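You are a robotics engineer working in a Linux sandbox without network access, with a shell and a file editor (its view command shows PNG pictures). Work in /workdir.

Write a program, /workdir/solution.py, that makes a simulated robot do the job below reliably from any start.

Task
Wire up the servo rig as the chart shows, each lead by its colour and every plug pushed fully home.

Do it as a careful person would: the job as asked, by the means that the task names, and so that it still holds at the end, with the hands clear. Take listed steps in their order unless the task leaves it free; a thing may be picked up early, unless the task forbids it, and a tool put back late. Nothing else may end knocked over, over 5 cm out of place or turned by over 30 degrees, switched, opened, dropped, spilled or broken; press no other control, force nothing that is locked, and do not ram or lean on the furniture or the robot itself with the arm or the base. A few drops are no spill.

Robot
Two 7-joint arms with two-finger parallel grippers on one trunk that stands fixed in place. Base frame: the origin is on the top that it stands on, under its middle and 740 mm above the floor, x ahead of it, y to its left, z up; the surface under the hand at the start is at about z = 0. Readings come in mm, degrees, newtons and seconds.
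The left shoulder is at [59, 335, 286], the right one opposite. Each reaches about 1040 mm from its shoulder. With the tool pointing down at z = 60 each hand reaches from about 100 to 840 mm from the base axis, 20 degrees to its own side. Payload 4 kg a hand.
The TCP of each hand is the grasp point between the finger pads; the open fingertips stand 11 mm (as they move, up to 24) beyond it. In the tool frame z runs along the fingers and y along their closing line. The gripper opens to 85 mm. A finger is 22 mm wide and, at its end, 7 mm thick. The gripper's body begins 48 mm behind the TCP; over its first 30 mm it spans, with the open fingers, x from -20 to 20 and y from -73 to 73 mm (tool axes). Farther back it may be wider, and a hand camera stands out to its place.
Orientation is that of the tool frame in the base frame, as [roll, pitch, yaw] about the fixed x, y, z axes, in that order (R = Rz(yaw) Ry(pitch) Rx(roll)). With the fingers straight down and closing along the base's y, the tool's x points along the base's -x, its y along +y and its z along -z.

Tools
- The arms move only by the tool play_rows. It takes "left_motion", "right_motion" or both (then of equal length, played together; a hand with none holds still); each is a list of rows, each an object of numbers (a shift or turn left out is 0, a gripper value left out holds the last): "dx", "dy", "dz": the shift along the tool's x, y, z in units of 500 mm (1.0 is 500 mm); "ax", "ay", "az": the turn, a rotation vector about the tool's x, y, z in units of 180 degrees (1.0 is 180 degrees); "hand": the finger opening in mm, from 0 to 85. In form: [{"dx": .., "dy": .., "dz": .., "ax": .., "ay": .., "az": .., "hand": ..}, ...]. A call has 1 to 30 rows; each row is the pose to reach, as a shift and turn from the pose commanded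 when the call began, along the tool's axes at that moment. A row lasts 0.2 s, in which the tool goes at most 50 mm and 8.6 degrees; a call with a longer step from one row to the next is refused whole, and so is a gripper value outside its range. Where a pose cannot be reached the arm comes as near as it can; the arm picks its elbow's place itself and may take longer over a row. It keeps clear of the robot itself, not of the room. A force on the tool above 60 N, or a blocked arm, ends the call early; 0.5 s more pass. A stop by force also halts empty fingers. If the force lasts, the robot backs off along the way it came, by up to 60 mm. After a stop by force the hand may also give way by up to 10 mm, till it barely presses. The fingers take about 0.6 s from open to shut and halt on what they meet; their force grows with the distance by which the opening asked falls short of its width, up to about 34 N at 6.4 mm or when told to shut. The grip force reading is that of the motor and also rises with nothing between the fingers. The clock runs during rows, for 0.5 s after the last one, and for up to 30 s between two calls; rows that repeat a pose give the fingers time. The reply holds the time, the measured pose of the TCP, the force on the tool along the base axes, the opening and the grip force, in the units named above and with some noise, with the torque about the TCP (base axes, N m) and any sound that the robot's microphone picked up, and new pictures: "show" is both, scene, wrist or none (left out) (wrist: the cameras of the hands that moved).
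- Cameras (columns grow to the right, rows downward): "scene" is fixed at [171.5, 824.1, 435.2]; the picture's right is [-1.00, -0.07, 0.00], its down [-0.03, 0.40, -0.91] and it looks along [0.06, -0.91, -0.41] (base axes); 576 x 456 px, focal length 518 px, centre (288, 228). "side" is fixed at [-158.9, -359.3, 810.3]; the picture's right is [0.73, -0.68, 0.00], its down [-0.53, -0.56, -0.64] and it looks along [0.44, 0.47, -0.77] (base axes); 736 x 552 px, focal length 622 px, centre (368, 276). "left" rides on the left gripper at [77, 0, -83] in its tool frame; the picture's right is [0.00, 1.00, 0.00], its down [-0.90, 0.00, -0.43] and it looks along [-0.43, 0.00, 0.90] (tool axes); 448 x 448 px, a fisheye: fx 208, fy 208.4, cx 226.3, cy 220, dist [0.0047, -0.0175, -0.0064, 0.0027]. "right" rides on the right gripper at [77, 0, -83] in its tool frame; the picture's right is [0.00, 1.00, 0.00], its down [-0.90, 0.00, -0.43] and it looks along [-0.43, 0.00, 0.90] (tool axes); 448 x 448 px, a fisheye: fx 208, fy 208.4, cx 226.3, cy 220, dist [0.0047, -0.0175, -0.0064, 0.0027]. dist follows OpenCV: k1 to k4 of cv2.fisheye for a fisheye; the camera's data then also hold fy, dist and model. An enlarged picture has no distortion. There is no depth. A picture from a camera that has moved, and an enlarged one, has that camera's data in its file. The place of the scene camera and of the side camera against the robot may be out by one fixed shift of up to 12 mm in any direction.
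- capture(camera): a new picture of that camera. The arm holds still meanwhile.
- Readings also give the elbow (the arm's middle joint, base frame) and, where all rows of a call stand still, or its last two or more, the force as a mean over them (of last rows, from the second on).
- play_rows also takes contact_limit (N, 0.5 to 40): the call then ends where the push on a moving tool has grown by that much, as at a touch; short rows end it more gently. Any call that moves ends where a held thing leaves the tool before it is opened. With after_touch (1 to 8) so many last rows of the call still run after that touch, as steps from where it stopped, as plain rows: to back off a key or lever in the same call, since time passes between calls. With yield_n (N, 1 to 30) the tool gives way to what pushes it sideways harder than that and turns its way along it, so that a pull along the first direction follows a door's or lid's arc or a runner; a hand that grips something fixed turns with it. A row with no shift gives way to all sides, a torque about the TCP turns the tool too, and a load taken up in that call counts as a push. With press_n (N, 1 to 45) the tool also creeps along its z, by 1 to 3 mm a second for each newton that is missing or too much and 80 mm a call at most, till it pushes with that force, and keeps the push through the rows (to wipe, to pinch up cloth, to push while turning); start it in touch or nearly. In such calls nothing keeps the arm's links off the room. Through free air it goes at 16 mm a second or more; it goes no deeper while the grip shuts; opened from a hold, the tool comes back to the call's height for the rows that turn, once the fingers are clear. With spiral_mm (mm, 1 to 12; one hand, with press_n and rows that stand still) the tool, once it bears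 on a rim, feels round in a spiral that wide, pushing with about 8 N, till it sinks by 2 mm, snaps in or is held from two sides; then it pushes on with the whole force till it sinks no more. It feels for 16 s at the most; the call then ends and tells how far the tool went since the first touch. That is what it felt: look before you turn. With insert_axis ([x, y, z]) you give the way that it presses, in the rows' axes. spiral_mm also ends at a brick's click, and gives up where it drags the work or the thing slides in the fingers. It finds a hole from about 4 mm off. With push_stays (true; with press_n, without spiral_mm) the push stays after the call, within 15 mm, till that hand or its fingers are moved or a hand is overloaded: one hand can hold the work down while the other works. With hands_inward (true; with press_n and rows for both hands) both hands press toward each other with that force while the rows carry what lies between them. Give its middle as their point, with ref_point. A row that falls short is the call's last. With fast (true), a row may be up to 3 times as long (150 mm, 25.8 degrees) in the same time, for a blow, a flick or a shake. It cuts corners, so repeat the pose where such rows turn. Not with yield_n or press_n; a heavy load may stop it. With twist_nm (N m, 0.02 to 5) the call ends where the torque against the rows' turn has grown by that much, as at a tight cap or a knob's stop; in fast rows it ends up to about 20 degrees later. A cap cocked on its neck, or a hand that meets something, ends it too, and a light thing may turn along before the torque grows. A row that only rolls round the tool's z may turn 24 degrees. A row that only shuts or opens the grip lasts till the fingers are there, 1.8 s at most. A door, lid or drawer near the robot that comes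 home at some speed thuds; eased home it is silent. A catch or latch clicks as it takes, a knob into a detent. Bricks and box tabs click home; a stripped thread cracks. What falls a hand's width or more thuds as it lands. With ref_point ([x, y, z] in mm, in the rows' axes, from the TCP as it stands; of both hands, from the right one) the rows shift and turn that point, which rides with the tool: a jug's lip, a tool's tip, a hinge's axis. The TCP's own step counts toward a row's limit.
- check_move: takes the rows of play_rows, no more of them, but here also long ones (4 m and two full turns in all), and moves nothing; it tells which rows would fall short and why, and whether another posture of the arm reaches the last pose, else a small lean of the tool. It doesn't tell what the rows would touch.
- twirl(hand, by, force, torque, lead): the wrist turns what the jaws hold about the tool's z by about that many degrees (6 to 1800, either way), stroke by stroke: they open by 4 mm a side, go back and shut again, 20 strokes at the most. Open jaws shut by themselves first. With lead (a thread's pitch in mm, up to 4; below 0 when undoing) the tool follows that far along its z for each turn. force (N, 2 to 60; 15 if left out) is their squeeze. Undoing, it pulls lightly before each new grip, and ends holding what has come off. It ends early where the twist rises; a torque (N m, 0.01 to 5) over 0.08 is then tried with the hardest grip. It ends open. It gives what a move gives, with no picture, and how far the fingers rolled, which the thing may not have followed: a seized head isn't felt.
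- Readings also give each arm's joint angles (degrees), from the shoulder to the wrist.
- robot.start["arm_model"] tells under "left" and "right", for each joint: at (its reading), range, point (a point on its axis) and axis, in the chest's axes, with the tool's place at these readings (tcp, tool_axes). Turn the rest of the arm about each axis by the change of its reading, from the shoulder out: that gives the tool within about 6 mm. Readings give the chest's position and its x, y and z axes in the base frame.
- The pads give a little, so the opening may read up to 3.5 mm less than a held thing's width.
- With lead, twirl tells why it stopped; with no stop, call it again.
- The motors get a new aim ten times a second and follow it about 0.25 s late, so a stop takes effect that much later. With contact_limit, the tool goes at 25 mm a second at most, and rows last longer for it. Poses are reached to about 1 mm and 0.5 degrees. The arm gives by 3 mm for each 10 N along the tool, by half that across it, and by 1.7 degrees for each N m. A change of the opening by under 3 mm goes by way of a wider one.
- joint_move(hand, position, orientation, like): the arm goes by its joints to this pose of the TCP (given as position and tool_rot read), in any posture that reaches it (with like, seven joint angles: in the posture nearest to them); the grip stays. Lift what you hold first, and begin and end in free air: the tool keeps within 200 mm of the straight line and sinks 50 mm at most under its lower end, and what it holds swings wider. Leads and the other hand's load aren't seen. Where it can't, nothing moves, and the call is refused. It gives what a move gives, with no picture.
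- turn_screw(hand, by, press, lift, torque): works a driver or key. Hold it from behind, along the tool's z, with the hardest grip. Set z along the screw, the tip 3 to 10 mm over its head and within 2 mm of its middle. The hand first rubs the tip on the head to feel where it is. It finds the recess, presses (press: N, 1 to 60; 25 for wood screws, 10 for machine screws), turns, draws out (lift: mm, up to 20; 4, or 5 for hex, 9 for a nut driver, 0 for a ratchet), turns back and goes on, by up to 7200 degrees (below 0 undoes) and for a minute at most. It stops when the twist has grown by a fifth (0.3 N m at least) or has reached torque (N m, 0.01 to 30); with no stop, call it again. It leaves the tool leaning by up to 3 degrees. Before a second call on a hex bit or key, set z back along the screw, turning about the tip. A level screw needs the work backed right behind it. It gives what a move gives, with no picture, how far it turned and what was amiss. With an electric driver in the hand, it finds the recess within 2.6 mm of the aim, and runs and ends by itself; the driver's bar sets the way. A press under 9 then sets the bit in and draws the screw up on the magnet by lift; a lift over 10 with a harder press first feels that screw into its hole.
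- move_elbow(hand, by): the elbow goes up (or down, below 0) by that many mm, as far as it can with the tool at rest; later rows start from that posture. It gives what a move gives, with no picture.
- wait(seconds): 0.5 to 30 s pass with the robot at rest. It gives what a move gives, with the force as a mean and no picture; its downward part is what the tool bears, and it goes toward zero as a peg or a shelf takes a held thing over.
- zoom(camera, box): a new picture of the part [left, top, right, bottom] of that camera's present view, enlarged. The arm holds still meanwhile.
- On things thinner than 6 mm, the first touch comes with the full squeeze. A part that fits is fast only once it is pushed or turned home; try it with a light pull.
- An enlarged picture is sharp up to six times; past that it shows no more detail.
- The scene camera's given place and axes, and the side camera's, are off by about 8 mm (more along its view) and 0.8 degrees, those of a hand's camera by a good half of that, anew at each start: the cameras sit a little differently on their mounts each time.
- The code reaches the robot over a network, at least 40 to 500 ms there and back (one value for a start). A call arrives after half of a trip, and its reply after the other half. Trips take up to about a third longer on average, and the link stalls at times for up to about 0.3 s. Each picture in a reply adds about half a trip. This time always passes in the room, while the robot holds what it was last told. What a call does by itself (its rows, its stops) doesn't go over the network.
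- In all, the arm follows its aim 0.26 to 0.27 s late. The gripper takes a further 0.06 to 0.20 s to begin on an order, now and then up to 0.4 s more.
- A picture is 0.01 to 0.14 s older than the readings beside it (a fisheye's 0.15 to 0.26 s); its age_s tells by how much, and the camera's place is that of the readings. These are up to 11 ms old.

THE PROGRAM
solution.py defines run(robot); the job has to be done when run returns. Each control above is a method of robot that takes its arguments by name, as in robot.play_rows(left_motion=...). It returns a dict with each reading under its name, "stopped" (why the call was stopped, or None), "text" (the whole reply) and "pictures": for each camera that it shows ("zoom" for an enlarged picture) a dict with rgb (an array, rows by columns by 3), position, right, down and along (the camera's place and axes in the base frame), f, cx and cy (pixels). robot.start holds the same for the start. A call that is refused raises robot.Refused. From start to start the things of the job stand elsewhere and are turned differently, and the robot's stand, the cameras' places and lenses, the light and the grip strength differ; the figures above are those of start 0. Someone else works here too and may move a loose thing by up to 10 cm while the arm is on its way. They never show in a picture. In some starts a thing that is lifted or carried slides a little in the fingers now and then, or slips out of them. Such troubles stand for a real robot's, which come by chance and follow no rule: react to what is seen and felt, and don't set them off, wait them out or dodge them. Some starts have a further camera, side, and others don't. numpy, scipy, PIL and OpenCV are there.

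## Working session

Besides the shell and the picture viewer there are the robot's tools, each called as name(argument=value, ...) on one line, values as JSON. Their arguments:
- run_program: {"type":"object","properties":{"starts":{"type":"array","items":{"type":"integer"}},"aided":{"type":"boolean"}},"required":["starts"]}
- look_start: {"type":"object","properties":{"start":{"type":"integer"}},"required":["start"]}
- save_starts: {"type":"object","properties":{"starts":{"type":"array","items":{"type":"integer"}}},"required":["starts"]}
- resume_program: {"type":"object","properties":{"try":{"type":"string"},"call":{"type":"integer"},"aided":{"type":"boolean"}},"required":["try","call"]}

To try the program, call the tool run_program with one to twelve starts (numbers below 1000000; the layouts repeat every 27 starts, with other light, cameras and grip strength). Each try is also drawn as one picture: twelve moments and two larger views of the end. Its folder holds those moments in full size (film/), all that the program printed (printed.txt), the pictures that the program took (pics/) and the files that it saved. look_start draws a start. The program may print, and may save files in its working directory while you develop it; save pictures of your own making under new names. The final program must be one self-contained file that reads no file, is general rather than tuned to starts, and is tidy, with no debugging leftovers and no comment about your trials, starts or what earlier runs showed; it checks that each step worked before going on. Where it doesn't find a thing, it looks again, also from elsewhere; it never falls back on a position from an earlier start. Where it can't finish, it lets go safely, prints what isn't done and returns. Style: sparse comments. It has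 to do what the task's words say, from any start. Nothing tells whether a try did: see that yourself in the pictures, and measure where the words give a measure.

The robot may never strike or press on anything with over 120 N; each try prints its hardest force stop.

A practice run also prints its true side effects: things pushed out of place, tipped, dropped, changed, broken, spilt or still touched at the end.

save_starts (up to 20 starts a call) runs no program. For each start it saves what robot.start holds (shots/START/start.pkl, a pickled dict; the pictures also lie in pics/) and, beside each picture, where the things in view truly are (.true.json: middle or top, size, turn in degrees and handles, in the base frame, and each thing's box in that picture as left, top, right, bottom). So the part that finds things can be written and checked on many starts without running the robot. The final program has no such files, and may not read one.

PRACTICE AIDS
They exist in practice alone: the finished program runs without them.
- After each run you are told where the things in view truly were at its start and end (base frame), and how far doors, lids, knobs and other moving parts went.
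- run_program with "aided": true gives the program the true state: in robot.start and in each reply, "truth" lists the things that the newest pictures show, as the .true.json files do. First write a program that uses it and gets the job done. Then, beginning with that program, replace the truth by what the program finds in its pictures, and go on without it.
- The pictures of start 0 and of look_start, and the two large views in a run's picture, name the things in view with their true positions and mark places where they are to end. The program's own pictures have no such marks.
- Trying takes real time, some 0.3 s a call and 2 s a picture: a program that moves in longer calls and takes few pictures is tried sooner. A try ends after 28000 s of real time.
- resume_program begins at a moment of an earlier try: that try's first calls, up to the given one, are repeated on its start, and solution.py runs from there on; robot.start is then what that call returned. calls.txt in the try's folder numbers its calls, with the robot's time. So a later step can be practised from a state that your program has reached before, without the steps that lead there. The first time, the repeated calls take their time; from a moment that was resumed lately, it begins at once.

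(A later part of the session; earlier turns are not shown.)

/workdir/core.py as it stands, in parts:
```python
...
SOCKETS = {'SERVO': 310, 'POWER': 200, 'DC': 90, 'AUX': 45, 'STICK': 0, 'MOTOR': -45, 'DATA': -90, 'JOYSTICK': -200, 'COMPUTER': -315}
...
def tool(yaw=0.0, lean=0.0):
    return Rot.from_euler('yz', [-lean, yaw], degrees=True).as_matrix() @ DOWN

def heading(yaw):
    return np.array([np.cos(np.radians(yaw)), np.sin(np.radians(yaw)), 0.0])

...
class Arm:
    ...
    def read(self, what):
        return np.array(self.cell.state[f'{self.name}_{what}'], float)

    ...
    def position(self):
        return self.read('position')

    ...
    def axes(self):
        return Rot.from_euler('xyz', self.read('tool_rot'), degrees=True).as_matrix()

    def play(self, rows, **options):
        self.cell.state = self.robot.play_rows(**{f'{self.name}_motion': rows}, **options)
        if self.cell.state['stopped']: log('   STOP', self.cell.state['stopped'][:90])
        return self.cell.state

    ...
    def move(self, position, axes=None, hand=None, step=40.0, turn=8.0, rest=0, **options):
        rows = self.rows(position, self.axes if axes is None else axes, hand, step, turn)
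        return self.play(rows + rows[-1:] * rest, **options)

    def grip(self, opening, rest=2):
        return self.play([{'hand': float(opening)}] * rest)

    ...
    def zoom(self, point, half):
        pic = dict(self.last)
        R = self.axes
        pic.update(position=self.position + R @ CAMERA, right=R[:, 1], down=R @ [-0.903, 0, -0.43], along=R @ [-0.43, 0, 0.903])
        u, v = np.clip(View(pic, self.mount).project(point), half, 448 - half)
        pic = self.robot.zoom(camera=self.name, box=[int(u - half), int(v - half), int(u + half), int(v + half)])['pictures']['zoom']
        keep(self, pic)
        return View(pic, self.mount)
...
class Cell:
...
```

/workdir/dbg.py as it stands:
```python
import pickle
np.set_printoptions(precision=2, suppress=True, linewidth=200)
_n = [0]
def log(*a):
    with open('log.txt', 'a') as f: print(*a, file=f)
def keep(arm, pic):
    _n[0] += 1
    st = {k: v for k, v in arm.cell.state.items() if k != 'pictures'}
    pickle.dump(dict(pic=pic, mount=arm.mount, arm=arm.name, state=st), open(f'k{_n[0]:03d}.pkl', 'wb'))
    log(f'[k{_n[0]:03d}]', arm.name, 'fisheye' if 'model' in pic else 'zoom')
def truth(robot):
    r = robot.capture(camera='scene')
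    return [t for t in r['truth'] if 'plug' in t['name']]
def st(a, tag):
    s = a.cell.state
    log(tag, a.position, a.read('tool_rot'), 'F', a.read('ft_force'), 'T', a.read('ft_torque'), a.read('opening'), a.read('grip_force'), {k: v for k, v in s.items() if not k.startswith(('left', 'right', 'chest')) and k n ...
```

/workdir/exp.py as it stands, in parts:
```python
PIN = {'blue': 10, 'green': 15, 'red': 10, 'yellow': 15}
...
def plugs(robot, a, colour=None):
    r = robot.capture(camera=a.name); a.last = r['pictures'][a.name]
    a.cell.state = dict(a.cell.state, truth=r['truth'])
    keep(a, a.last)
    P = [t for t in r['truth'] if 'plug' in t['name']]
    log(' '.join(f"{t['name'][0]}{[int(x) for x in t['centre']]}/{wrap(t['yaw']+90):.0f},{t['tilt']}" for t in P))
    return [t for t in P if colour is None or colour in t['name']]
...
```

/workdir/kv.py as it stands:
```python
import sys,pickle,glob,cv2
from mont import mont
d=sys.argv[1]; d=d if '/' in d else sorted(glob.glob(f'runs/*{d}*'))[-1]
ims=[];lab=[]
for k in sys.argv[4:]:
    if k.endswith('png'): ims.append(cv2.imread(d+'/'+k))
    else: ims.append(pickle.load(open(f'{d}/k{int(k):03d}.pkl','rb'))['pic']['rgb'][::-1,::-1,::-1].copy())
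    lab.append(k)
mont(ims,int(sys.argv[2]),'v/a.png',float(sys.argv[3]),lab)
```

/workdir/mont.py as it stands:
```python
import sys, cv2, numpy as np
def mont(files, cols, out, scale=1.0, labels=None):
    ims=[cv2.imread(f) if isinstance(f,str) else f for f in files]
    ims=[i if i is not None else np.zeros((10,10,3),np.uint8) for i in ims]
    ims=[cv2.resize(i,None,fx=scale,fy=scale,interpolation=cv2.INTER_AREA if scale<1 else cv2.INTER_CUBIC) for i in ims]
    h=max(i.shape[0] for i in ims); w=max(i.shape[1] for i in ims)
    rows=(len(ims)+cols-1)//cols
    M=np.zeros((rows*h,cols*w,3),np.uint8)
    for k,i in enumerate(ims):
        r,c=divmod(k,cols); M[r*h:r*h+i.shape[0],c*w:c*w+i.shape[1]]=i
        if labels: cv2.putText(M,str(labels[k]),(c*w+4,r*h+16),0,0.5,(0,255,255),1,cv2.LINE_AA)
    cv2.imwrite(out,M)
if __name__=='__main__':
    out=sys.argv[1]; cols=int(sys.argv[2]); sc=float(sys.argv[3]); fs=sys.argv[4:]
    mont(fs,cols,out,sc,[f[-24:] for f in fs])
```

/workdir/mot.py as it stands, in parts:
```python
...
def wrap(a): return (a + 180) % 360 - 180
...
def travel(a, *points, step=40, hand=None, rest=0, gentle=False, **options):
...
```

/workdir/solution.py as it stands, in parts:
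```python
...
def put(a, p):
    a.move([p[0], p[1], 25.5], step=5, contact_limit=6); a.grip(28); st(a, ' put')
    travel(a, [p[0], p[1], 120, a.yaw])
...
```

```bash
cd /workdir; grep -v "over scene" runs/011_start0/log.txt | cut -c1-200
```

```text
   at [284.  43. 188.] err [-1. -0. -2.] 0 J [ 20.  22. -43. 110.  18.  55. 109.] 84.9 13.5
[k001] left fisheye
r[176, -120, 7]/110,89 r[216, -101, 7]/113,90 y[186, 57, 7]/-85,90 y[230, 61, 7]/-85,90 g[273, 24, 7]/73,90 g[315, 11, 7]/80,90 b[273, 193, 7]/-104,90 b[316, 183, 7]/-104,90
   at [ 177. -122.  100.] err [-0.  1. -0.] 0 J [ 69.  36.  -9.  99.   8.  46. -12.] 28.6 17.4
   at [ 177. -122.   42.] err [ 0.  1. -0.] 0 J [ 70.  42.  -8. 102.   9.  37. -13.] 28.6 18.5
 grip [ 177.  -124.5   25. ] [-180.     0.2  -69.9] F [0.2 0.6 1.5] T [0.01 0.02 0.03] 14.2 33.9 
   at [ 186. -150.  450.] err [-1.  1.  0.] 0 J [ 70.  26. -12.  47.   5. 105.  -8.] 14.2 26.1
   at [ 187. -150.  620.] err [-1.  1.  0.] 0 J [ 68.  15. -12.  36.   5. 101.  -7.] 14.2 30.3
   at [286. 550. 620.] err [0. 0. 0.] 0 J [ 31. -16.  41.  60.  25. 109.  24.] 14.2 36.7
   at [ 89. 942. 620.] err [ 1. -1. -0.] 0 J [ 66. -25. 120.  38.  36.  85. -44.] 14.2 42.7
over side r[92, 950, 603]/-68,56 r[94, 969, 122]/133,9 y[186, 57, 7]/-85,90 y[230, 61, 7]/-85,90 g[273, 23, 7]/73,90 g[314, 10, 7]/72,90 b[273, 193, 7]/-104,90 b[316, 183, 7]/-104,90
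   at [ 87. 943. 511.] err [-2.  0.  1.] 0 J [ 71. -34. 122.  37.  39.  95. -45.] 14.2 46.3
   at [171. 714. 277.] err [ 2.  1. -1.] 1 J [ 51. -38.  92.  98.  38.  82.   5.] 14.2 51.7
   at [ 10. 896.  43.] err [-0. -2. -2.] 0 J [ 51. -82.  92.  80.  81.  89. 110.] 14.2 57.2
 put [ 10.4 898.4  26.8] [179.9  -0.2 -60. ] F [ 0.1 -0.3  0.3] T [-0.02  0.02  0.01] 27.8 0.1 
   at [ 11. 897. 120.] err [ 1. -0. -0.] 0 J [ 51. -76.  88.  77.  76.  95. 111.] 27.8 61.0
home [-58.6  16.1  -1.1 123.9   1.   39.8 161.7] 68.2
   at [200. 650. 231.] err [0. 0. 1.] 0 J [-64.  11.   4. 110.  -1.  60. 158.] 85.0 69.6
[k002] left fisheye
r[8, 903, 11]/120,72 r[76, 992, 7]/113,90 y[186, 57, 7]/-85,90 y[230, 61, 7]/-85,90 g[273, 23, 7]/73,90 g[314, 10, 7]/72,90 b[273, 193, 7]/-104,90 b[316, 183, 7]/-104,90
   at [285.  42. 193.] err [-0. -1.  3.] 0 J [ 17.  22. -46. 110.  19.  56. 108.] 85.0 73.9
[k003] left fisheye
r[8, 903, 11]/120,72 r[76, 992, 7]/113,90 y[186, 57, 7]/-85,90 y[230, 61, 7]/-85,90 g[273, 23, 7]/73,90 g[314, 10, 7]/72,90 b[273, 193, 7]/-104,90 b[316, 183, 7]/-104,90
   at [271.  19.  98.] err [-1.  1. -2.] 0 J [ 40.  29. -20. 116.  16.  38.  36.] 27.7 76.7
   at [272.  17.  43.] err [ 1. -1.  1.] 0 J [ 44.  36. -16. 118.  20.  28.  32.] 27.7 77.9
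 grip [271.   17.8  24.1] [-180.    -0.1 -107. ] F [-0.4  0.4  0.4] T [0.   0.02 0.03] 13.9 33.9 
   at [263. -10. 571.] err [0. 0. 1.] 0 J [ 39.   7. -25.  52.   4. 105.  45.] 13.9 86.1
   at [263. -11. 740.] err [ 0.  0. -0.] 0 J [ 36.   0. -23.  36.  -0. 100.  48.] 13.9 90.3
   at [285. 550. 739.] err [-0. -0. -1.] 0 J [  0. -11.  20.  42.  20. 106.  34.] 13.9 95.9
   at [325. 883. 739.] err [-0. -0. -1.] 0 J [-35.  17.  60.  38. -34.  74. -20.] 13.9 100.8
over side r[8, 903, 11]/120,72 r[76, 992, 7]/113,90 y[186, 57, 7]/-85,90 y[230, 61, 7]/-85,90 g[333, 892, 726]/-99,43 g[339, 955, 133]/88,2 b[273, 193, 7]/-104,90 b[316, 183, 7]/-104,90
   at [326. 883. 630.] err [ 0. -0.  0.] 0 J [-40.  23.  57.  38. -35.  85. -21.] 13.9 104.5
   at [317. 581. 336.] err [-1.  1. -1.] 0 J [-9.  7. 41. 95. -4. 79. 44.] 13.9 110.5
   at [234. 871.  44.] err [-2. -1. -1.] 1 J [-67.  51.   9.  78.  -9.  52. 162.] 13.9 116.5
 put [237.  872.3  26.3] [179.8  -0.3 -82.7] F [ 0.2 -0.8 -0.5] T [ 0.04  0.   -0.03] 28.0 0.0 
   at [236. 871. 120.] err [-1. -2.  0.] 0 J [-67.  44.   9.  76.  -7.  60. 160.] 28.0 120.2
home [-59.7  16.   -2.1 124.    1.   39.8 161.9] 123.1
   at [201. 650. 231.] err [1. 0. 1.] 0 J [-64.  11.   3. 110.  -1.  60. 158.] 85.2 124.5
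[k004] left fisheye
r[8, 903, 11]/120,72 r[76, 992, 7]/113,90 y[186, 57, 7]/-85,90 y[230, 61, 7]/-85,90 g[235, 878, 11]/96,67 g[316, 942, 7]/97,90 b[273, 193, 7]/-104,90 b[316, 183, 7]/-104,90
   at [230. 600. 139.] err [-0.  0. -1.] 1 J [-60.  17.  -2. 124.   1.  40. 161.] 85.2 125.7
   at [289.  42. 193.] err [ 4. -2.  3.] 0 J [ 30.  30. -41.  97.  22.  61. 102.] 85.1 130.1
[k005] right fisheye
r[76, 992, 7]/113,90 y[186, 57, 7]/-85,90 y[230, 61, 7]/-85,90 g[235, 878, 11]/96,67 g[316, 942, 7]/97,90 b[273, 193, 7]/-104,90 b[316, 183, 7]/-104,90
   at [183.  64.  98.] err [-2.  2. -2.] 0 J [ 62.  31. -15. 110.  12.  40.  11.] 27.5 133.3
   at [187.  63.  43.] err [1. 0. 1.] 0 J [ 63.  38. -13. 112.  15.  32.   9.] 27.5 134.5
 grip [185.1  61.7  25.4] [179.9  -0.1  95. ] F [ 0.1 -0.4 -0.2] T [0.03 0.01 0.  ] 14.1 33.9 
   at [183.  93. 450.] err [0. 1. 0.] 0 J [ 62.  20. -19.  57.   7. 104.  16.] 14.1 141.9
   at [183.  93. 620.] err [0. 1. 0.] 1 J [ 61.  11. -20.  40.   6. 106.  18.] 14.1 146.1
   at [306.  43. 619.] err [ 1.  0. -1.] 0 J [ 53.  10.  -6.  41.   2. 104. -58.] 14.1 151.1
over side r[76, 992, 7]/113,90 y[305, 50, 601]/-177,77 y[313, 98, 105]/-12,12 g[235, 878, 11]/96,67 g[316, 942, 7]/97,90 b[273, 193, 7]/-104,90 b[316, 183, 7]/-104,90
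   at [304.  44. 510.] err [-1.  1. -0.] 0 J [ 55.  16.  -3.  51.   0. 105. -57.] 14.1 154.7
   at [ 326. -159.   46.] err [ 1. -2.  1.] 0 J [ 22.  31. -14. 130.  21.  21. 126.] 14.1 161.3
 put [ 325.2 -157.1   26. ] [-179.8    0.   179.8] F [0.5 0.4 0. ] T [-0.01  0.    0.03] 28.0 0.0 
   at [ 325. -157.  120.] err [ 0. -0.  0.] 0 J [ 16.  20. -22. 126.  13.  36. 134.] 28.0 165.3
   at [285.  44. 191.] err [-0.  1.  1.] 0 J [ 42.  26. -24.  98.  12.  59. 110.] 84.9 167.2
[k006] right fisheye
r[76, 992, 7]/113,90 y[330, -156, 10]/-12,76 y[360, 42, 7]/1,90 g[235, 878, 11]/96,67 g[316, 942, 7]/97,90 b[273, 193, 7]/-104,90 b[316, 183, 7]/-104,90
home [-59.5  16.   -1.6 124.1   0.6  39.7 162.5] 172.6
   at [285.  44. 191.] err [-1.  1.  1.] 0 J [ 32.  30. -40.  98.  22.  61. 101.] 84.9 176.8
[k007] right fisheye
r[76, 992, 7]/113,90 y[330, -156, 10]/-12,76 y[360, 42, 7]/1,90 g[235, 878, 11]/96,67 g[316, 942, 7]/97,90 b[273, 193, 7]/-104,90 b[316, 183, 7]/-104,90
   at [274. 195. 101.] err [ 1. -1.  1.] 0 J [63. 46. -9. 76.  8. 58.  3.] 31.9 180.5
   at [274. 196.  43.] err [-0.  0.  1.] 0 J [63. 51. -8. 78.  8. 51.  2.] 31.9 181.7
 grip [273.7 196.2  25. ] [-179.9    0.    76. ] F [-0.2 -0.1  0.4] T [ 0.   -0.03  0.03] 17.8 33.4 
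   at [279. 224. 450.] err [-2. -1. -0.] 0 J [ 65.  33. -10.  37.   7.  97.   5.] 17.8 188.9
   at [280. 224. 619.] err [-1. -1. -1.] 0 J [ 63.  20. -11.  37.   7.  84.   6.] 17.8 193.1
   at [306. -47. 620.] err [1. 0. 0.] 0 J [ 49.   1.   1.  51.  -0. 105. -48.] 17.8 197.3
over side r[76, 992, 7]/113,90 y[330, -156, 10]/-12,76 y[360, 42, 7]/1,90 g[235, 878, 11]/96,67 g[316, 942, 7]/97,90 b[308, -41, 603]/-177,75 b[382, -104, 108]/-10,9
   at [305. -46. 509.] err [-0.  0. -1.] 0 J [ 48.   7.  -0.  62.   0. 105. -49.] 17.8 200.9
   at [ 201. -116.  322.] err [ 1. -0.  1.] 0 J [ 58.  -7.   1. 110.   0.  77.  32.] 17.8 204.7
   at [ 326. -271.   45.] err [ 0.  1. -0.] 0 J [ 10.  28.  -3. 138.   4.  14. 164.] 17.8 208.5
 put [ 325.1 -271.5   25.6] [-179.8    0.  -179.9] F [ 0.4  0.3 -0.1] T [ 0.   -0.05  0.02] 28.2 0.1 
   at [ 326. -273.  121.] err [ 0. -1.  1.] 0 J [ -3.  15. -18. 133.   8.  33. 159.] 28.2 212.4
   at [287.  43. 190.] err [ 1. -0. -0.] 0 J [ 42.  26. -24.  98.  12.  58. 110.] 85.3 215.0
[k008] right fisheye
r[76, 992, 7]/113,90 y[331, -156, 10]/-13,76 y[360, 42, 7]/1,90 g[235, 878, 11]/96,67 g[316, 942, 7]/97,90 b[329, -270, 11]/-13,73 b[367, -68, 7]/11,90
home [-59.5  16.1  -1.9 123.9   1.1  40.  161.7] 220.4
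```

```bash
cd /workdir; python kv.py 011_start0 3 1.2 4 6 8
```

```text
(no output)
```

View /workdir/v/a.png

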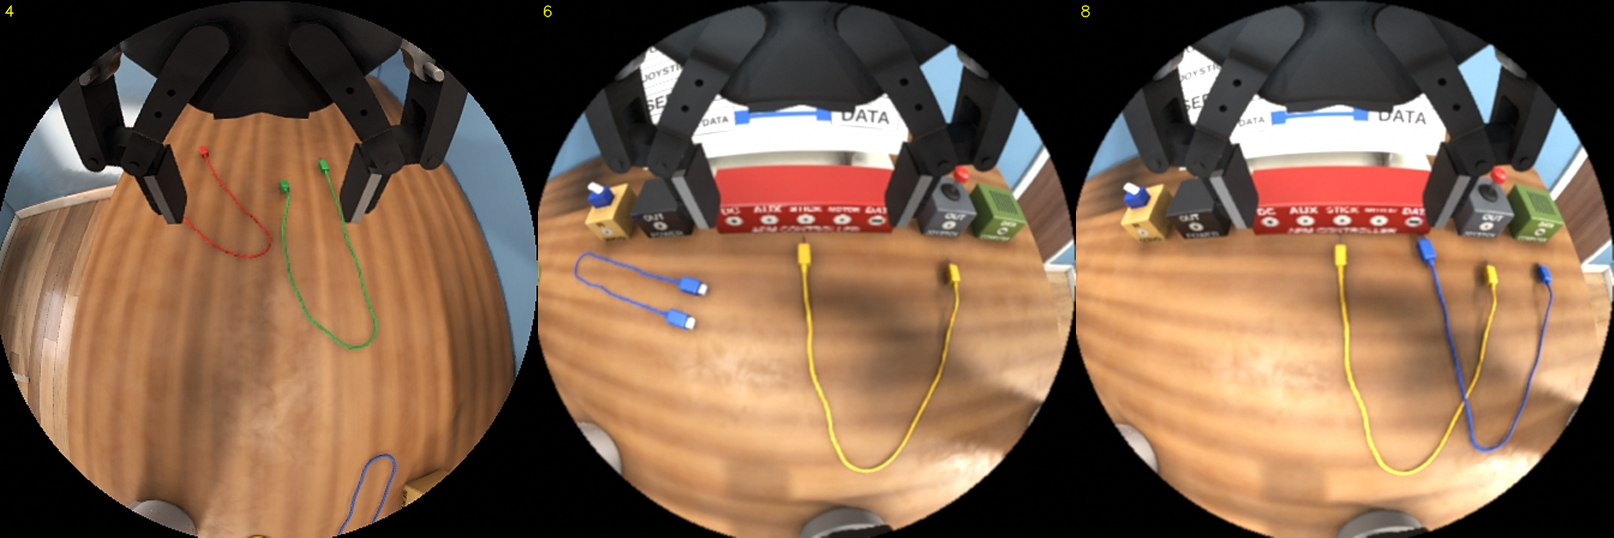

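```bash
cd /workdir; python - <<'E'
s=open('exp.py').read()
a=s.index('def run')
s=s[:a]+'''W = {'blue': 18, 'red': 14, 'green': 14, 'yellow': 14}
def pick2(robot, a, T, colour, light=1.0):
    yaw = wrap(T['yaw'] + 90); d = heading(yaw); pin = PIN[colour]
    c = np.array(T['centre']) + d * (T['size'][2] / 2 - pin - 16)
    travel(a, [*(c + 60 * d)[:2], 130, yaw], hand=85, rest=1); plugs(robot, a); a.zoom(c, 45)
    travel(a, [c[0], c[1], 100, yaw], [c[0], c[1], 45, yaw], hand=W[colour] + 14, rest=1)
    a.move([c[0], c[1], 32], tool(yaw), step=5)
    a.grip(W[colour] - light, rest=1); st(a, ' light')
    a.move([c[0], c[1], 21], tool(yaw), step=3, contact_limit=15, rest=1); st(a, ' pressed')
    a.grip(0, rest=1); st(a, ' grip')
    travel(a, [c[0], c[1], 60, yaw], rest=1)
    P = plugs(robot, a, colour); t = min(P, key=lambda t: np.linalg.norm(t['centre'] - a.position))
    log(' HELD', colour, T['tilt'], '->', t['tilt'], a.axes.T @ (t['centre'] - a.position))
    return c, yaw
def insert(robot, a, s, colour):
    pin = PIN[colour]
    tgt = np.array([s[0] - 16 - pin - 5, s[1], s[2] + 17.4])
    travel(a, [*(tgt - [30, 0, 0]), 0], [*tgt, 0], rest=1)
    a.move(tgt, tool(0), rest=1); st(a, ' pre')
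    a.move(a.position + [pin + 5 + 14, 0, 0], step=2, contact_limit=20); st(a, ' push')
    if a.position[0] < s[0] - 19:
        a.play([{}] * 5, press_n=20, spiral_mm=4, insert_axis=[-1, 0, 0]); st(a, ' spiral')
    a.grip(28); st(a, ' open')
    travel(a, [*(a.position + [-3, 0, 40]), 0], [s[0] - 60, s[1], 140, 0])
def run(robot):
    cell = Cell(robot); L, R = cell.arms['left'], cell.arms['right']
    front, middle = 395, 40
    L.yaw, R.yaw = 75, -75
    S = {k: np.array([front, middle + v, 30.0]) for k, v in SOCKETS.items()}
    for colour, sock in [('blue', 'COMPUTER'), ('blue', 'DATA'), ('yellow', 'JOYSTICK'), ('yellow', 'STICK')]:
        travel(R, [front - 110, middle - 150, 190, 0], hand=85, rest=1)
        T = min([t for t in plugs(robot, R, colour) if t['centre'][2] < 25], key=lambda t: np.linalg.norm(t['centre'] - S[sock]))
        pick2(robot, R, T, colour, 1.0 if colour == 'blue' else 0.6)
        insert(robot, R, S[sock], colour)
    travel(R, [340, -330, 160, -45], [230, -600, 140, -75])
    for colour, socks in [('green', ('MOTOR', 'SERVO')), ('red', ('DC', 'POWER'))]:
        for k, sock in enumerate(socks):
            travel(L, [220, 620, 230, 90], hand=85, rest=1)
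            T = max([t for t in plugs(robot, L, colour) if t['centre'][2] < 25], key=lambda t: t['centre'][0])
            c, yaw = pick2(robot, L, T, colour)
            s = S[sock]
            travel(L, [*c[:2], 150, yaw], [front - 70, min(c[1], 520), 150, 60], [front - 70, s[1], 110, 0], step=25)
            insert(robot, L, s, colour)
            travel(L, [front - 100, 300, 200, 20], hand=85, rest=1); plugs(robot, L)
    travel(L, [front - 110, middle, 190, 0], hand=85, rest=1); plugs(robot, L)
'''
open('exp2.py','w').write(s)
E
cat core.py dbg.py mot.py exp2.py > solution.py
```

```text
(no output)
```

resume_program(try="011_start0", call=86, aided=true)

```text
start 0: the program ran to its end; ended at 435 s after 155 calls; force stops 0; side effects: none; picture: runs/012_start0/film.png
truly, at the start (base frame, mm): red lead middle [257.0, -244.0, 3.0]; red plug middle [176.0, -120.0, 7.0], turned 20.0 degrees; red plug middle [216.0, -101.0, 7.0], turned 23.0 degrees; yellow lead middle [196.0, 208.0, 3.0]; yellow plug middle [186.0, 57.0, 7.0], turned -175.0 degrees; yellow plug middle [230.0, 61.0, 7.0], turned -175.0 degrees; green lead middle [248.0, -156.0, 4.0]; green plug middle [273.0, 24.0, 7.0], turned -17.0 degrees; green plug middle [315.0, 11.0, 7.0], turned -10.0 degrees; blue lead middle [329.0, 331.0, 3.0]; blue plug middle [273.0, 193.0, 7.0], turned 166.0 degrees; blue plug middle [316.0, 183.0, 7.0], turned 166.0 degrees; wiring chart middle [580.0, 98.0, 161.0], turned -88.0 degrees; purple t-shirt middle [567.0, 550.0, 345.0]
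truly, at the end (base frame, mm): red lead middle [240.0, 190.0, 9.0]; red plug middle [381.0, 240.0, 31.0], turned -90.0 degrees; red plug middle [381.0, 130.0, 30.0], turned -90.0 degrees; yellow lead middle [241.0, -60.0, 9.0]; yellow plug middle [377.0, -160.0, 30.0], turned -90.0 degrees; yellow plug middle [383.0, 40.0, 30.0], turned -90.0 degrees; green lead middle [229.0, 180.0, 8.0]; green plug middle [376.0, 350.0, 32.0], turned -90.0 degrees; green plug middle [383.0, -5.0, 30.0], turned -90.0 degrees; blue lead middle [245.0, -166.0, 11.0]; blue plug middle [380.0, -275.0, 31.0], turned -90.0 degrees; blue plug middle [381.0, -50.0, 30.0], turned -90.0 degrees; wiring chart middle [580.0, 98.0, 161.0], turned -88.0 degrees
```

```bash
cd /workdir; d=$(ls -d runs/* | tail -1); echo $d; grep -v "   at\|^\[k\| pre \| open " $d/log.txt | sed 's/T \[[^]]*\]//; s/\] \[[^]]*\] F/] F/; s/y\[[^ ]* [^ ]* 30\][^ ]*//g; s/b\[[^ ]* [^ ]* 30\][^ ]*//g' | cut -c1-170
```

```text
runs/012_start0
r[7, 903, 11]/118,71 r[56, 990, 7]/116,90 y[331, -156, 10]/-12,75 y[359, 41, 7]/6,90 g[236, 877, 11]/104,67 g[329, 900, 7]/99,90 b[329, -271, 11]/-13,74 b[369, -59, 7]/11
r[7, 903, 11]/118,71 r[56, 990, 7]/116,90 y[331, -156, 10]/-12,75 y[359, 41, 7]/6,90 g[236, 877, 11]/104,67 g[329, 900, 7]/99,90 b[329, -271, 11]/-13,74 b[369, -59, 7]/11
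 light [ 326.8 -269.9   32.5] F [-0.2  0.2  0.3]  17.8 1.1 
 pressed [ 327.2 -269.9   24. ] F [ 0.7 -0.9 10.5]  17.8 1.0 
 grip [ 327.2 -269.8   24. ] F [-1.5  0.1 10.4]  17.8 30.7 
r[7, 903, 11]/118,71 r[56, 990, 7]/116,90 y[331, -156, 10]/-12,75 y[359, 41, 7]/6,90 g[236, 877, 11]/104,67 g[329, 900, 7]/99,90 b[328, -271, 43]/-13,79 b[369, -59, 7]/11
 HELD blue 74 -> 79 [-1.65  0.19 14.11]
   STOP stopped in row 15 (right hand): the force on the tool changed by as much as was asked; the
 push [ 378.8 -275.    48.3] F [-1.2 -0.8  1.7]  17.8 30.3 {'heard': 'snap'}
r[7, 903, 11]/118,71 r[56, 990, 7]/116,90 y[331, -156, 10]/-12,76 y[359, 41, 7]/6,90 g[236, 877, 11]/104,67 g[329, 900, 7]/99,90 b[380, -275, 32]/0,86 b[369, -59, 7]/11,9
r[7, 903, 11]/118,71 r[56, 990, 7]/116,90 y[331, -156, 10]/-12,76 y[359, 41, 7]/6,90 g[236, 877, 11]/104,67 g[329, 900, 7]/99,90 b[380, -275, 32]/0,86 b[369, -59, 7]/11,9
 light [366.3 -59.8  31.3] F [ 1.   0.9 -0.6]  18.1 3.7 
 pressed [367.  -59.8  24.3] F [0.3 0.  6.1]  18.1 3.5 
 grip [366.9 -59.7  24.3] F [ 0.8 -1.1  7.7]  18.1 31.3 
r[7, 903, 11]/118,71 r[56, 990, 7]/116,90 y[331, -156, 10]/-12,76 y[359, 41, 7]/6,90 g[236, 877, 11]/104,67 g[329, 900, 7]/99,90 b[380, -275, 32]/0,86 b[367, -59, 40]/11,
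 HELD blue 90 -> 90 [-1.7  -0.03 17.  ]
   STOP stopped in row 15 (right hand): the force on the tool changed by as much as was asked; the
 push [379.4 -49.9  47.3] F [-2.   0.8  3.3]  18.1 31.4 {'heard': 'snap'}
r[7, 903, 11]/118,71 r[56, 990, 7]/116,90 y[331, -156, 10]/-12,76 y[359, 41, 7]/6,90 g[236, 877, 11]/104,67 g[329, 900, 7]/99,90 b[380, -275, 31]/0,86 
r[7, 903, 11]/118,71 r[56, 990, 7]/116,90 y[331, -156, 10]/-12,76 y[359, 41, 7]/6,90 g[236, 877, 11]/104,67 g[329, 900, 7]/99,90 b[380, -275, 31]/0,86 
 light [ 327.3 -154.6   32. ] F [-0.1  1.  -0.3]  14.1 1.2 
 pressed [ 326.8 -154.8   24.4] F [ 0.1 -1.5  9.4]  14.1 1.2 
 grip [ 326.9 -154.5   24.4] F [-0.6 -0.4 11.2]  14.1 30.2 
r[7, 903, 11]/118,71 r[56, 990, 7]/116,90 y[328, -156, 42]/-12,80 y[359, 41, 7]/6,90 g[236, 877, 11]/104,67 g[329, 900, 7]/99,90 b[380, -275, 31]/0,86 
 HELD yellow 76 -> 80 [-3.07 -0.35 15.1 ]
   STOP stopped in row 11 (right hand): the force on the tool changed by as much as was asked; the
 push [ 368.1 -160.2   48.6] F [-2.2 -0.3  4.1]  14.1 30.1 
   STOP stopped in row 5 (right hand): it sank and bears again, or is held from two sides; the com
 spiral [ 374.6 -160.    50.3] F [-1.4  0.5 -0.1]  14.1 30.3 {'the right tool went since the first touch': [6.4, 0.1, 1.6]}
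r[7, 903, 11]/118,71 r[56, 990, 7]/116,90  y[359, 41, 7]/6,90 g[236, 877, 11]/104,67 g[329, 900, 7]/99,90 b[380, -275, 31]/0,86 
r[7, 903, 11]/118,71 r[56, 990, 7]/116,90  y[359, 41, 7]/6,90 g[236, 877, 11]/104,67 g[329, 900, 7]/99,90 b[380, -275, 31]/0,86 
 light [353.5  41.3  32. ] F [ 0.6 -0.5  1.2]  13.9 0.1 
 pressed [353.7  40.4  24.2] F [-0.8 -0.4  7.5]  13.9 0.4 
 grip [353.8  40.6  24.3] F [-0.8 -0.6  6.8]  13.9 30.6 
r[7, 903, 11]/118,71 r[56, 990, 7]/116,90  y[360, 40, 39]/6,90 g[236, 877, 11]/104,67 g[329, 900, 7]/99,90 b[380, -275, 31]/0,86 
 HELD yellow 90 -> 90 [-6.14  0.06 17.8 ]
   STOP stopped in row 17 (right hand): the force on the tool changed by as much as was asked; the
 push [377.5  40.1  47.5] F [-1.4 -1.1  0.5]  13.9 30.7 {'heard': 'snap'}
r[7, 903, 11]/118,71 r[56, 990, 7]/116,90   g[236, 877, 11]/104,67 g[329, 900, 7]/99,90 b[380, -275, 31]/0,86 
r[7, 903, 11]/118,71 r[56, 990, 7]/116,90   g[236, 877, 11]/104,67 g[329, 900, 7]/99,90 b[380, -275, 31]/0,86 
 light [329.9 895.1  31.3] F [-1.3  0.2 -0.5]  14.1 3.7 
 pressed [329.8 895.6  24.5] F [-0.1  1.1  4.4]  14.1 3.6 
 grip [329.8 895.6  24.5] F [ 1.6 -0.2  5.6]  14.1 31.0 
r[7, 903, 11]/118,71 r[56, 990, 7]/116,90   g[236, 877, 11]/104,67 g[328, 897, 40]/99,90 b[380, -275, 31]/0,86 
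 HELD green 90 -> 90 [-4.58  0.33 17.29]
   STOP stopped in row 17 (left hand): the force on the tool changed by as much as was asked; the 
 push [378.4  -4.9  47.5] F [-1.5 -0.8 -0.6]  14.1 31.6 {'heard': 'snap'}
r[7, 903, 11]/118,71 r[56, 990, 7]/116,90   g[248, 549, 11]/102,70 g[383, -5, 30]/0,90 b[380, -275, 31]/0,86 
r[7, 903, 11]/118,71 r[56, 990, 7]/116,90   g[248, 549, 11]/102,70 g[383, -5, 30]/0,90 b[380, -275, 31]/0,86 
r[7, 903, 11]/118,71 r[56, 990, 7]/116,90   g[248, 549, 11]/102,70 g[383, -5, 30]/0,90 b[380, -275, 31]/0,86 
 light [249.9 543.9  32.1] F [-0.1  0.2  0.8]  13.9 2.9 
 pressed [250.  543.9  24.4] F [ 0.7 -2.2  8.9]  13.9 2.9 
 grip [249.9 544.   24.4] F [ 1.  -1.9  9.6]  13.9 31.4 
r[7, 903, 11]/118,71 r[56, 990, 7]/116,90   g[248, 547, 41]/102,80 g[383, -5, 30]/0,90 b[380, -275, 31]/0,86 
 HELD green 70 -> 80 [-3.91 -0.11 14.79]
   STOP stopped in row 12 (left hand): the force on the tool changed by as much as was asked; the 
 push [367.9 350.1  48.6] F [-0.9  0.5  3.1]  13.9 31.7 
   STOP stopped in row 5 (left hand): it sank and bears again, or is held from two sides; the comm
 spiral [374.4 350.2  50.3] F [-0.3  0.7  0.3]  13.9 31.3 {'the left tool went since the first touch': [6.6, 0.4, 1.9]}
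r[7, 903, 11]/118,71 r[56, 990, 7]/116,90   g[377, 350, 32]/0,86 g[383, -5, 30]/0,90 b[380, -275, 31]/0,86 
r[7, 903, 11]/118,71 r[56, 990, 7]/116,90   g[377, 350, 32]/0,86 g[383, -5, 30]/0,90 b[380, -275, 31]/0,86 
r[7, 903, 11]/118,71 r[56, 990, 7]/116,90   g[377, 350, 32]/0,86 g[383, -5, 30]/0,90 b[380, -275, 31]/0,86 
 light [ 57.8 987.5  31.6] F [ 0.1  0.6 -0.1]  13.8 1.7 
 pressed [ 57.5 987.9  24.3] F [ 0.  -1.6  6.1]  13.8 1.7 
 grip [ 57.4 988.2  24.3] F [ 0.  -1.1  5.9]  13.8 31.0 
r[7, 903, 12]/118,69 r[56, 990, 41]/116,90   g[377, 350, 32]/0,86 g[383, -5, 30]/0,90 b[380, -275, 31]/0,86 
 HELD red 90 -> 90 [-2.45 -0.34 16.91]
   STOP stopped in row 15 (left hand): the force on the tool changed by as much as was asked; the 
 push [379.1 129.9  47.3] F [-0.5  0.3 -0.1]  13.8 30.7 {'heard': 'snap'}
r[177, 562, 10]/92,76 r[381, 130, 30]/0,90   g[376, 350, 32]/0,86 g[383, -5, 30]/0,90 b[380, -275, 31]/0,86 
r[177, 562, 10]/92,76 r[381, 130, 30]/0,90   g[376, 350, 32]/0,86 g[383, -5, 30]/0,90 b[380, -275, 31]/0,86 
r[177, 562, 10]/92,76 r[381, 130, 30]/0,90   g[376, 350, 32]/0,86 g[383, -5, 30]/0,90 b[380, -275, 31]/0,86 
 light [177.6 559.7  31.7] F [-0.7  0.2  0. ]  14.1 3.8 
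 pressed [177.  558.6  24.2] F [-0.7  0.   7.5]  14.1 3.8 
 grip [177.  558.7  24.2] F [ 0.6 -0.5  9.3]  14.1 31.8 
r[177, 561, 40]/92,88 r[381, 130, 30]/0,90   g[376, 350, 32]/0,86 g[383, -5, 30]/0,90 b[380, -275, 31]/0,86 
 HELD red 76 -> 88 [-1.88  0.27 17.1 ]
   STOP stopped in row 15 (left hand): the force on the tool changed by as much as was asked; the 
 push [379.2 240.   47.7] F [-0.6  0.8 -0.5]  14.1 31.5 {'heard': 'snap'}
r[381, 240, 31]/0,88 r[381, 130, 30]/0,90   g[376, 350, 32]/0,86 g[383, -5, 30]/0,90 b[380, -275, 31]/0,86 
r[381, 240, 31]/0,88 r[381, 130, 30]/0,90   g[376, 350, 32]/0,86 g[383, -5, 30]/0,90 b[380, -275, 31]/0,86 
```

```bash
cd /workdir; python - <<'E'
s=open('exp2.py').read()
a=s.index('def run')
s=s[:a].replace("travel(a, [*(c + 60 * d)[:2], 130, yaw], hand=85, rest=1); plugs(robot, a); a.zoom(c, 45)","").replace("contact_limit=15","contact_limit=25").replace("[c[0], c[1], 21]","[c[0], c[1], 19]")+'''
def run(robot):
    cell = Cell(robot); L, R = cell.arms['left'], cell.arms['right']
    front, middle = 395, 40
    L.yaw, R.yaw = 75, -75
    for a, colour, light in [(R, 'blue', 2.0), (R, 'yellow', 1.5), (L, 'green', 2.0), (L, 'red', 2.6)]:
        travel(a, [front - 110, middle - 150, 190, 0] if a is R else [220, 620, 230, 90], hand=85, rest=1)
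        T = min(plugs(robot, a, colour), key=lambda t: t['tilt'])
        c, yaw = pick2(robot, a, T, colour, light)
        a.zoom(a.position + [0, 0, -17], 38)
        if colour in ('yellow', 'red'):
            a.move([c[0], c[1], 35], tool(yaw, 25)); a.move([c[0], c[1], 20], step=3, contact_limit=6); st(a, ' noseup')
            a.move([c[0], c[1], 35], tool(yaw))
        put(a, c); plugs(robot, a)
'''
open('exp3.py','w').write(s)
E
cat core.py dbg.py mot.py exp3.py > solution.py
cat > lg2.sh <<'E'
d=$(ls -d runs/* | tail -1); echo $d; grep -v "   at\|^\[k\| pre \| open " $d/log.txt | sed 's/T \[[^]]*\]//; s/\] \[[^]]*\] F/] F/' | cut -c1-200
E
```

```text
(no output)
```

resume_program(try="011_start0", call=86, aided=true)

```text
start 0: the program ran to its end; ended at 295 s after 62 calls; force stops 0; side effects: none; picture: runs/013_start0/film.png
truly, at the start (base frame, mm): red lead middle [257.0, -244.0, 3.0]; red plug middle [176.0, -120.0, 7.0], turned 20.0 degrees; red plug middle [216.0, -101.0, 7.0], turned 23.0 degrees; yellow lead middle [196.0, 208.0, 3.0]; yellow plug middle [186.0, 57.0, 7.0], turned -175.0 degrees; yellow plug middle [230.0, 61.0, 7.0], turned -175.0 degrees; green lead middle [248.0, -156.0, 4.0]; green plug middle [273.0, 24.0, 7.0], turned -17.0 degrees; green plug middle [315.0, 11.0, 7.0], turned -10.0 degrees; blue lead middle [329.0, 331.0, 3.0]; blue plug middle [273.0, 193.0, 7.0], turned 166.0 degrees; blue plug middle [316.0, 183.0, 7.0], turned 166.0 degrees; wiring chart middle [580.0, 98.0, 161.0], turned -88.0 degrees; purple t-shirt middle [567.0, 550.0, 345.0]
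truly, at the end (base frame, mm): red lead middle [116.0, 832.0, 5.0]; red plug middle [7.0, 903.0, 11.0], turned 26.0 degrees; red plug middle [57.0, 988.0, 7.0], turned 27.0 degrees; yellow lead middle [202.0, -41.0, 3.0]; yellow plug middle [329.0, -155.0, 7.0], turned -102.0 degrees; yellow plug middle [359.0, 41.0, 7.0], turned -84.0 degrees; green lead middle [306.0, 713.0, 4.0]; green plug middle [236.0, 873.0, 11.0], turned 15.0 degrees; green plug middle [329.0, 900.0, 7.0], turned 9.0 degrees; blue lead middle [212.0, -145.0, 5.0]; blue plug middle [327.0, -270.0, 11.0], turned -108.0 degrees; blue plug middle [369.0, -59.0, 7.0], turned -79.0 degrees; wiring chart middle [580.0, 98.0, 161.0], turned -88.0 degrees
```

```bash
cd /workdir; sh lg2.sh | grep -v "^r\[" ; sh lg2.sh | tail -1
```

```text
runs/013_start0
 light [ 326.2 -270.1   32.2] F [ 0.   0.5 -0.1]  17.9 7.2 
 pressed [ 326.  -269.8   24. ] F [-3.9 -0.4 14.7]  17.9 7.2 
 grip [ 326.1 -269.6   24. ] F [-1.6 -1.  15.7]  17.9 32.3 
 HELD blue 74 -> 90 [-1.33 -0.09 17.4 ]
 put [ 325.5 -270.4   25.7] F [ 0.6 -0.1  0.8]  28.1 0.1 
 light [ 325.4 -155.2   31.5] F [-1.  -0.1 -0.6]  13.9 6.5 
 pressed [ 325.8 -154.3   24.4] F [-2.1 -1.6 14.7]  13.9 7.0 
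 grip [ 325.9 -154.5   24.4] F [-2.4  0.  14.8]  13.9 33.5 
 HELD yellow 75 -> 89 [-3.41  0.67 17.59]
   STOP stopped in row 5 (right hand): the force on the tool changed by as much as was asked; the 
 noseup [ 326.7 -155.5   27.3] F [ 1.2 -0.2  1.7]  13.9 33.2 
 put [ 325.3 -154.6   25.2] F [ 0.2 -1.   0.2]  28.1 0.0 
 light [237.  872.1  32.6] F [ 0.6  0.5 -0.3]  14.1 6.6 
 pressed [237.1 872.2  24.4] F [-0.4 -2.2  7.5]  14.1 8.8 
 grip [237.1 872.3  24.3] F [ 1.  -1.5  8.1]  14.1 33.1 
 HELD green 67 -> 83 [-3.18 -0.2  16.29]
 put [237.3 871.   25.1] F [-0.2 -0.3  0.2]  27.9 0.1 
 light [ 57.3 987.4  31.6] F [ 0.   0.  -0.2]  13.9 9.6 
 pressed [ 56.9 989.2  27.8] F [ 0.2 -3.5 10.6]  13.9 9.7 
 grip [ 56.9 989.4  27.4] F [-0.4 -0.7 11.4]  13.9 32.8 
 HELD red 90 -> 89 [-1.75  0.11 20.29]
   STOP stopped in row 5 (left hand): the force on the tool changed by as much as was asked; the c
 noseup [ 56.6 988.6  30.9] F [-1.   0.3  1.9]  13.9 32.9 
   STOP stopped in row 2 (left hand): the force on the tool changed by as much as was asked; the c
 put [ 57.8 987.7  27.2] F [ 0.  -0.5  0.7]  27.9 0.1 
r[7, 903, 11]/116,70 r[57, 988, 7]/117,90 y[329, -155, 7]/-12,90 y[359, 41, 7]/6,90 g[236, 873, 11]/105,67 g[329, 900, 7]/99,90 b[327, -270, 11]/-18,74 b[369, -59, 7]/11,90
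```

```bash
cd /workdir; python - <<'E'
s=open('exp3.py').read()
a=s.index('def run')
s=s[:a]+'''
def run(robot):
    cell = Cell(robot); L, R = cell.arms['left'], cell.arms['right']
    front, middle = 395, 40
    L.yaw, R.yaw = 75, -75
    a = R; at = np.array([369, -59, 7])
    for k in range(3):
        travel(a, [front - 110, middle - 100, 150, 0], hand=85, rest=1)
        T = min(plugs(robot, a, 'blue'), key=lambda t: np.linalg.norm(t['centre'] - at)); log(T)
        a.zoom(T['centre'], 30)
        if abs(wrap(T['yaw'] + 90)) > 90: T['yaw'] += 180
        yaw = wrap(T['yaw'] + 90); c = np.array(T['centre']) - 2 * heading(yaw)
        travel(a, [c[0], c[1], 100, yaw], [c[0], c[1], 42, yaw], hand=34, rest=1)
        a.move([c[0], c[1], 24.8], tool(yaw), step=5, contact_limit=6)
        a.grip(0); st(a, ' grip')
        if k == 2: break
        at = np.array([320, -60, 7.0])
        travel(a, [c[0], c[1], 70, yaw], [320, -60, 70, 0])
        Rr = Rot.from_euler('x', 62, degrees=True).as_matrix() @ tool(0)
        a.move([320, -60, 70], Rr); a.move([320, -60, 20], Rr, step=5, contact_limit=5); st(a, ' rolled')
        a.move(a.position + [0, 0, 4]); a.grip(36); a.move(a.position - 40 * Rr[:, 2] + [0, 0, 20]); a.move([320, -60, 120], tool(0))
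    travel(a, [c[0], c[1], 70, yaw])
    insert(robot, a, np.array([395, -50, 30.]), 'blue')
    plugs(robot, a)
'''
open('exp4.py','w').write(s)
E
cat core.py dbg.py mot.py exp4.py > solution.py
```

```text
(no output)
```

resume_program(try="011_start0", call=86, aided=true)

```text
start 0: the program ran to its end; ended at 274 s after 39 calls; force stops 0; side effects: none; picture: runs/014_start0/film.png
truly, at the start (base frame, mm): red lead middle [257.0, -244.0, 3.0]; red plug middle [176.0, -120.0, 7.0], turned 20.0 degrees; red plug middle [216.0, -101.0, 7.0], turned 23.0 degrees; yellow lead middle [196.0, 208.0, 3.0]; yellow plug middle [186.0, 57.0, 7.0], turned -175.0 degrees; yellow plug middle [230.0, 61.0, 7.0], turned -175.0 degrees; green lead middle [248.0, -156.0, 4.0]; green plug middle [273.0, 24.0, 7.0], turned -17.0 degrees; green plug middle [315.0, 11.0, 7.0], turned -10.0 degrees; blue lead middle [329.0, 331.0, 3.0]; blue plug middle [273.0, 193.0, 7.0], turned 166.0 degrees; blue plug middle [316.0, 183.0, 7.0], turned 166.0 degrees; wiring chart middle [580.0, 98.0, 161.0], turned -88.0 degrees; purple t-shirt middle [567.0, 550.0, 345.0]
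truly, at the end (base frame, mm): red lead middle [115.0, 832.0, 4.0]; red plug middle [56.0, 990.0, 7.0], turned 26.0 degrees; yellow lead middle [205.0, -42.0, 4.0]; yellow plug middle [330.0, -164.0, 9.0], turned -110.0 degrees; yellow plug middle [359.0, 41.0, 7.0], turned -84.0 degrees; green lead middle [305.0, 716.0, 4.0]; green plug middle [236.0, 877.0, 11.0], turned 14.0 degrees; green plug middle [329.0, 900.0, 7.0], turned 9.0 degrees; blue lead middle [220.0, -139.0, 10.0]; blue plug middle [329.0, -269.0, 11.0], turned -108.0 degrees; blue plug middle [381.0, -50.0, 30.0], turned -90.0 degrees; wiring chart middle [580.0, 98.0, 161.0], turned -88.0 degrees
```

```bash
cd /workdir; sh lg2.sh | grep -v "^r\[" ; sh lg2.sh | tail -1; python kv.py 014_start0 3 1 2 4 6
```

```text
runs/014_start0
{'name': 'blue plug', 'centre': [369.0, -59.0, 7.0], 'size': [18.0, 14.0, 46.0], 'yaw': -79.0, 'tilt': 90, 'foot_top_z': [0.0, 14.0]}
 grip [366.9 -59.8  26.2] F [0.1 0.6 0.4]  17.9 34.3 
   STOP stopped in row 9 (right hand): the force on the tool changed by as much as was asked; the 
 rolled [320.  -59.3  39.4] F [ 0.2 -0.6  0.9]  17.9 33.3 
{'name': 'blue plug', 'centre': [323.0, -31.0, 7.0], 'size': [18.0, 14.0, 46.0], 'yaw': -75.0, 'tilt': 90, 'foot_top_z': [0.0, 14.0]}
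 grip [320.3 -31.2  25.9] F [-0.2  1.  -0.5]  18.0 33.8 
   STOP stopped in row 8 (right hand): the force on the tool changed by as much as was asked; the 
 rolled [319.6 -59.6  38.7] F [-0.5  0.   1.3]  18.0 34.0 
{'name': 'blue plug', 'centre': [324.0, -31.0, 7.0], 'size': [18.0, 14.0, 46.0], 'yaw': -74.0, 'tilt': 90, 'foot_top_z': [0.0, 14.0]}
 grip [323.  -30.9  24.6] F [ 0.1 -0.1  0. ]  17.9 34.4 
   STOP stopped in row 15 (right hand): the force on the tool changed by as much as was asked; the
 push [379.8 -49.8  47.3] F [-1.1 -0.5 -0.6]  17.9 33.8 {'heard': 'snap'}
r[56, 990, 7]/116,90 y[330, -164, 9]/-20,77 y[359, 41, 7]/6,90 g[236, 877, 11]/104,67 g[329, 900, 7]/99,90 b[329, -269, 11]/-18,73 b[381, -50, 30]/0,90
```

View /workdir/v/a.png

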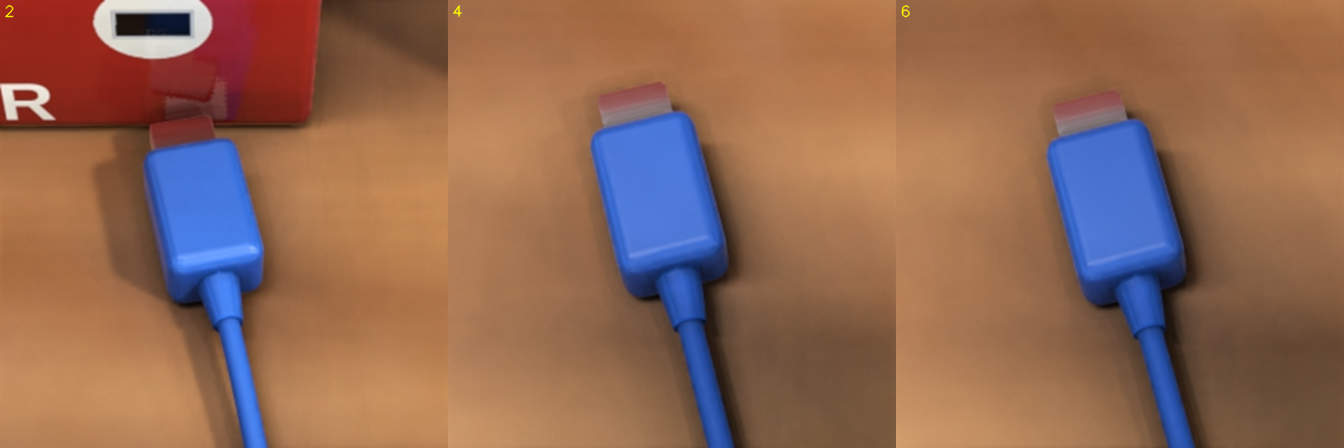

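```bash
cd /workdir; python - <<'E'
s=open('exp3.py').read()
a=s.index('def run')
s=s[:a]+'''
def run(robot):
    cell = Cell(robot); L, R = cell.arms['left'], cell.arms['right']
    front, middle = 395, 40
    L.yaw, R.yaw = 75, -75
    S = {k: np.array([front, middle + v, 30.0]) for k, v in SOCKETS.items()}
    for colour, socks in [('green', ('SERVO', 'MOTOR')), ('red', ('POWER', 'DC'))]:
        for k, sock in enumerate(socks):
            travel(L, [220, 620, 230, 90], hand=85, rest=1)
            T = min([t for t in plugs(robot, L, colour) if t['centre'][2] < 25], key=lambda t: t['centre'][0]); log(T)
            if abs(wrap(T['yaw'])) > 110: T['yaw'] += 180
            c, yaw = pick2(robot, L, T, colour, 1.7)
            s = S[sock]
            travel(L, [*c[:2], 170, yaw], [front - 70, min(c[1], 520), 170, 60], [front - 70, s[1], 110, 0], step=25)
            insert(robot, L, s, colour)
            travel(L, [front - 100, 300, 200, 20], hand=85, rest=1); plugs(robot, L)
'''
open('exp5.py','w').write(s)
E
cat core.py dbg.py mot.py exp5.py > solution.py
```

```text
(no output)
```

resume_program(try="011_start0", call=86, aided=true)

```text
start 0: the program ran to its end; ended at 355 s after 71 calls; force stops 0; side effects: none; picture: runs/015_start0/film.png
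truly, at the start (base frame, mm): red lead middle [257.0, -244.0, 3.0]; red plug middle [176.0, -120.0, 7.0], turned 20.0 degrees; red plug middle [216.0, -101.0, 7.0], turned 23.0 degrees; yellow lead middle [196.0, 208.0, 3.0]; yellow plug middle [186.0, 57.0, 7.0], turned -175.0 degrees; yellow plug middle [230.0, 61.0, 7.0], turned -175.0 degrees; green lead middle [248.0, -156.0, 4.0]; green plug middle [273.0, 24.0, 7.0], turned -17.0 degrees; green plug middle [315.0, 11.0, 7.0], turned -10.0 degrees; blue lead middle [329.0, 331.0, 3.0]; blue plug middle [273.0, 193.0, 7.0], turned 166.0 degrees; blue plug middle [316.0, 183.0, 7.0], turned 166.0 degrees; wiring chart middle [580.0, 98.0, 161.0], turned -88.0 degrees; purple t-shirt middle [567.0, 550.0, 345.0]
truly, at the end (base frame, mm): red lead middle [248.0, 206.0, 11.0]; red plug middle [381.0, 130.0, 30.0], turned -90.0 degrees; red plug middle [381.0, 240.0, 30.0], turned -90.0 degrees; yellow lead middle [204.0, -43.0, 4.0]; yellow plug middle [331.0, -156.0, 10.0], turned -102.0 degrees; yellow plug middle [359.0, 41.0, 7.0], turned -84.0 degrees; green lead middle [258.0, 181.0, 9.0]; green plug middle [377.0, 350.0, 30.0], turned -89.0 degrees; green plug middle [383.0, -5.0, 30.0], turned -176.0 degrees; blue lead middle [212.0, -148.0, 5.0]; blue plug middle [329.0, -271.0, 11.0], turned -103.0 degrees; blue plug middle [369.0, -59.0, 7.0], turned -79.0 degrees; wiring chart middle [580.0, 98.0, 161.0], turned -88.0 degrees
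```

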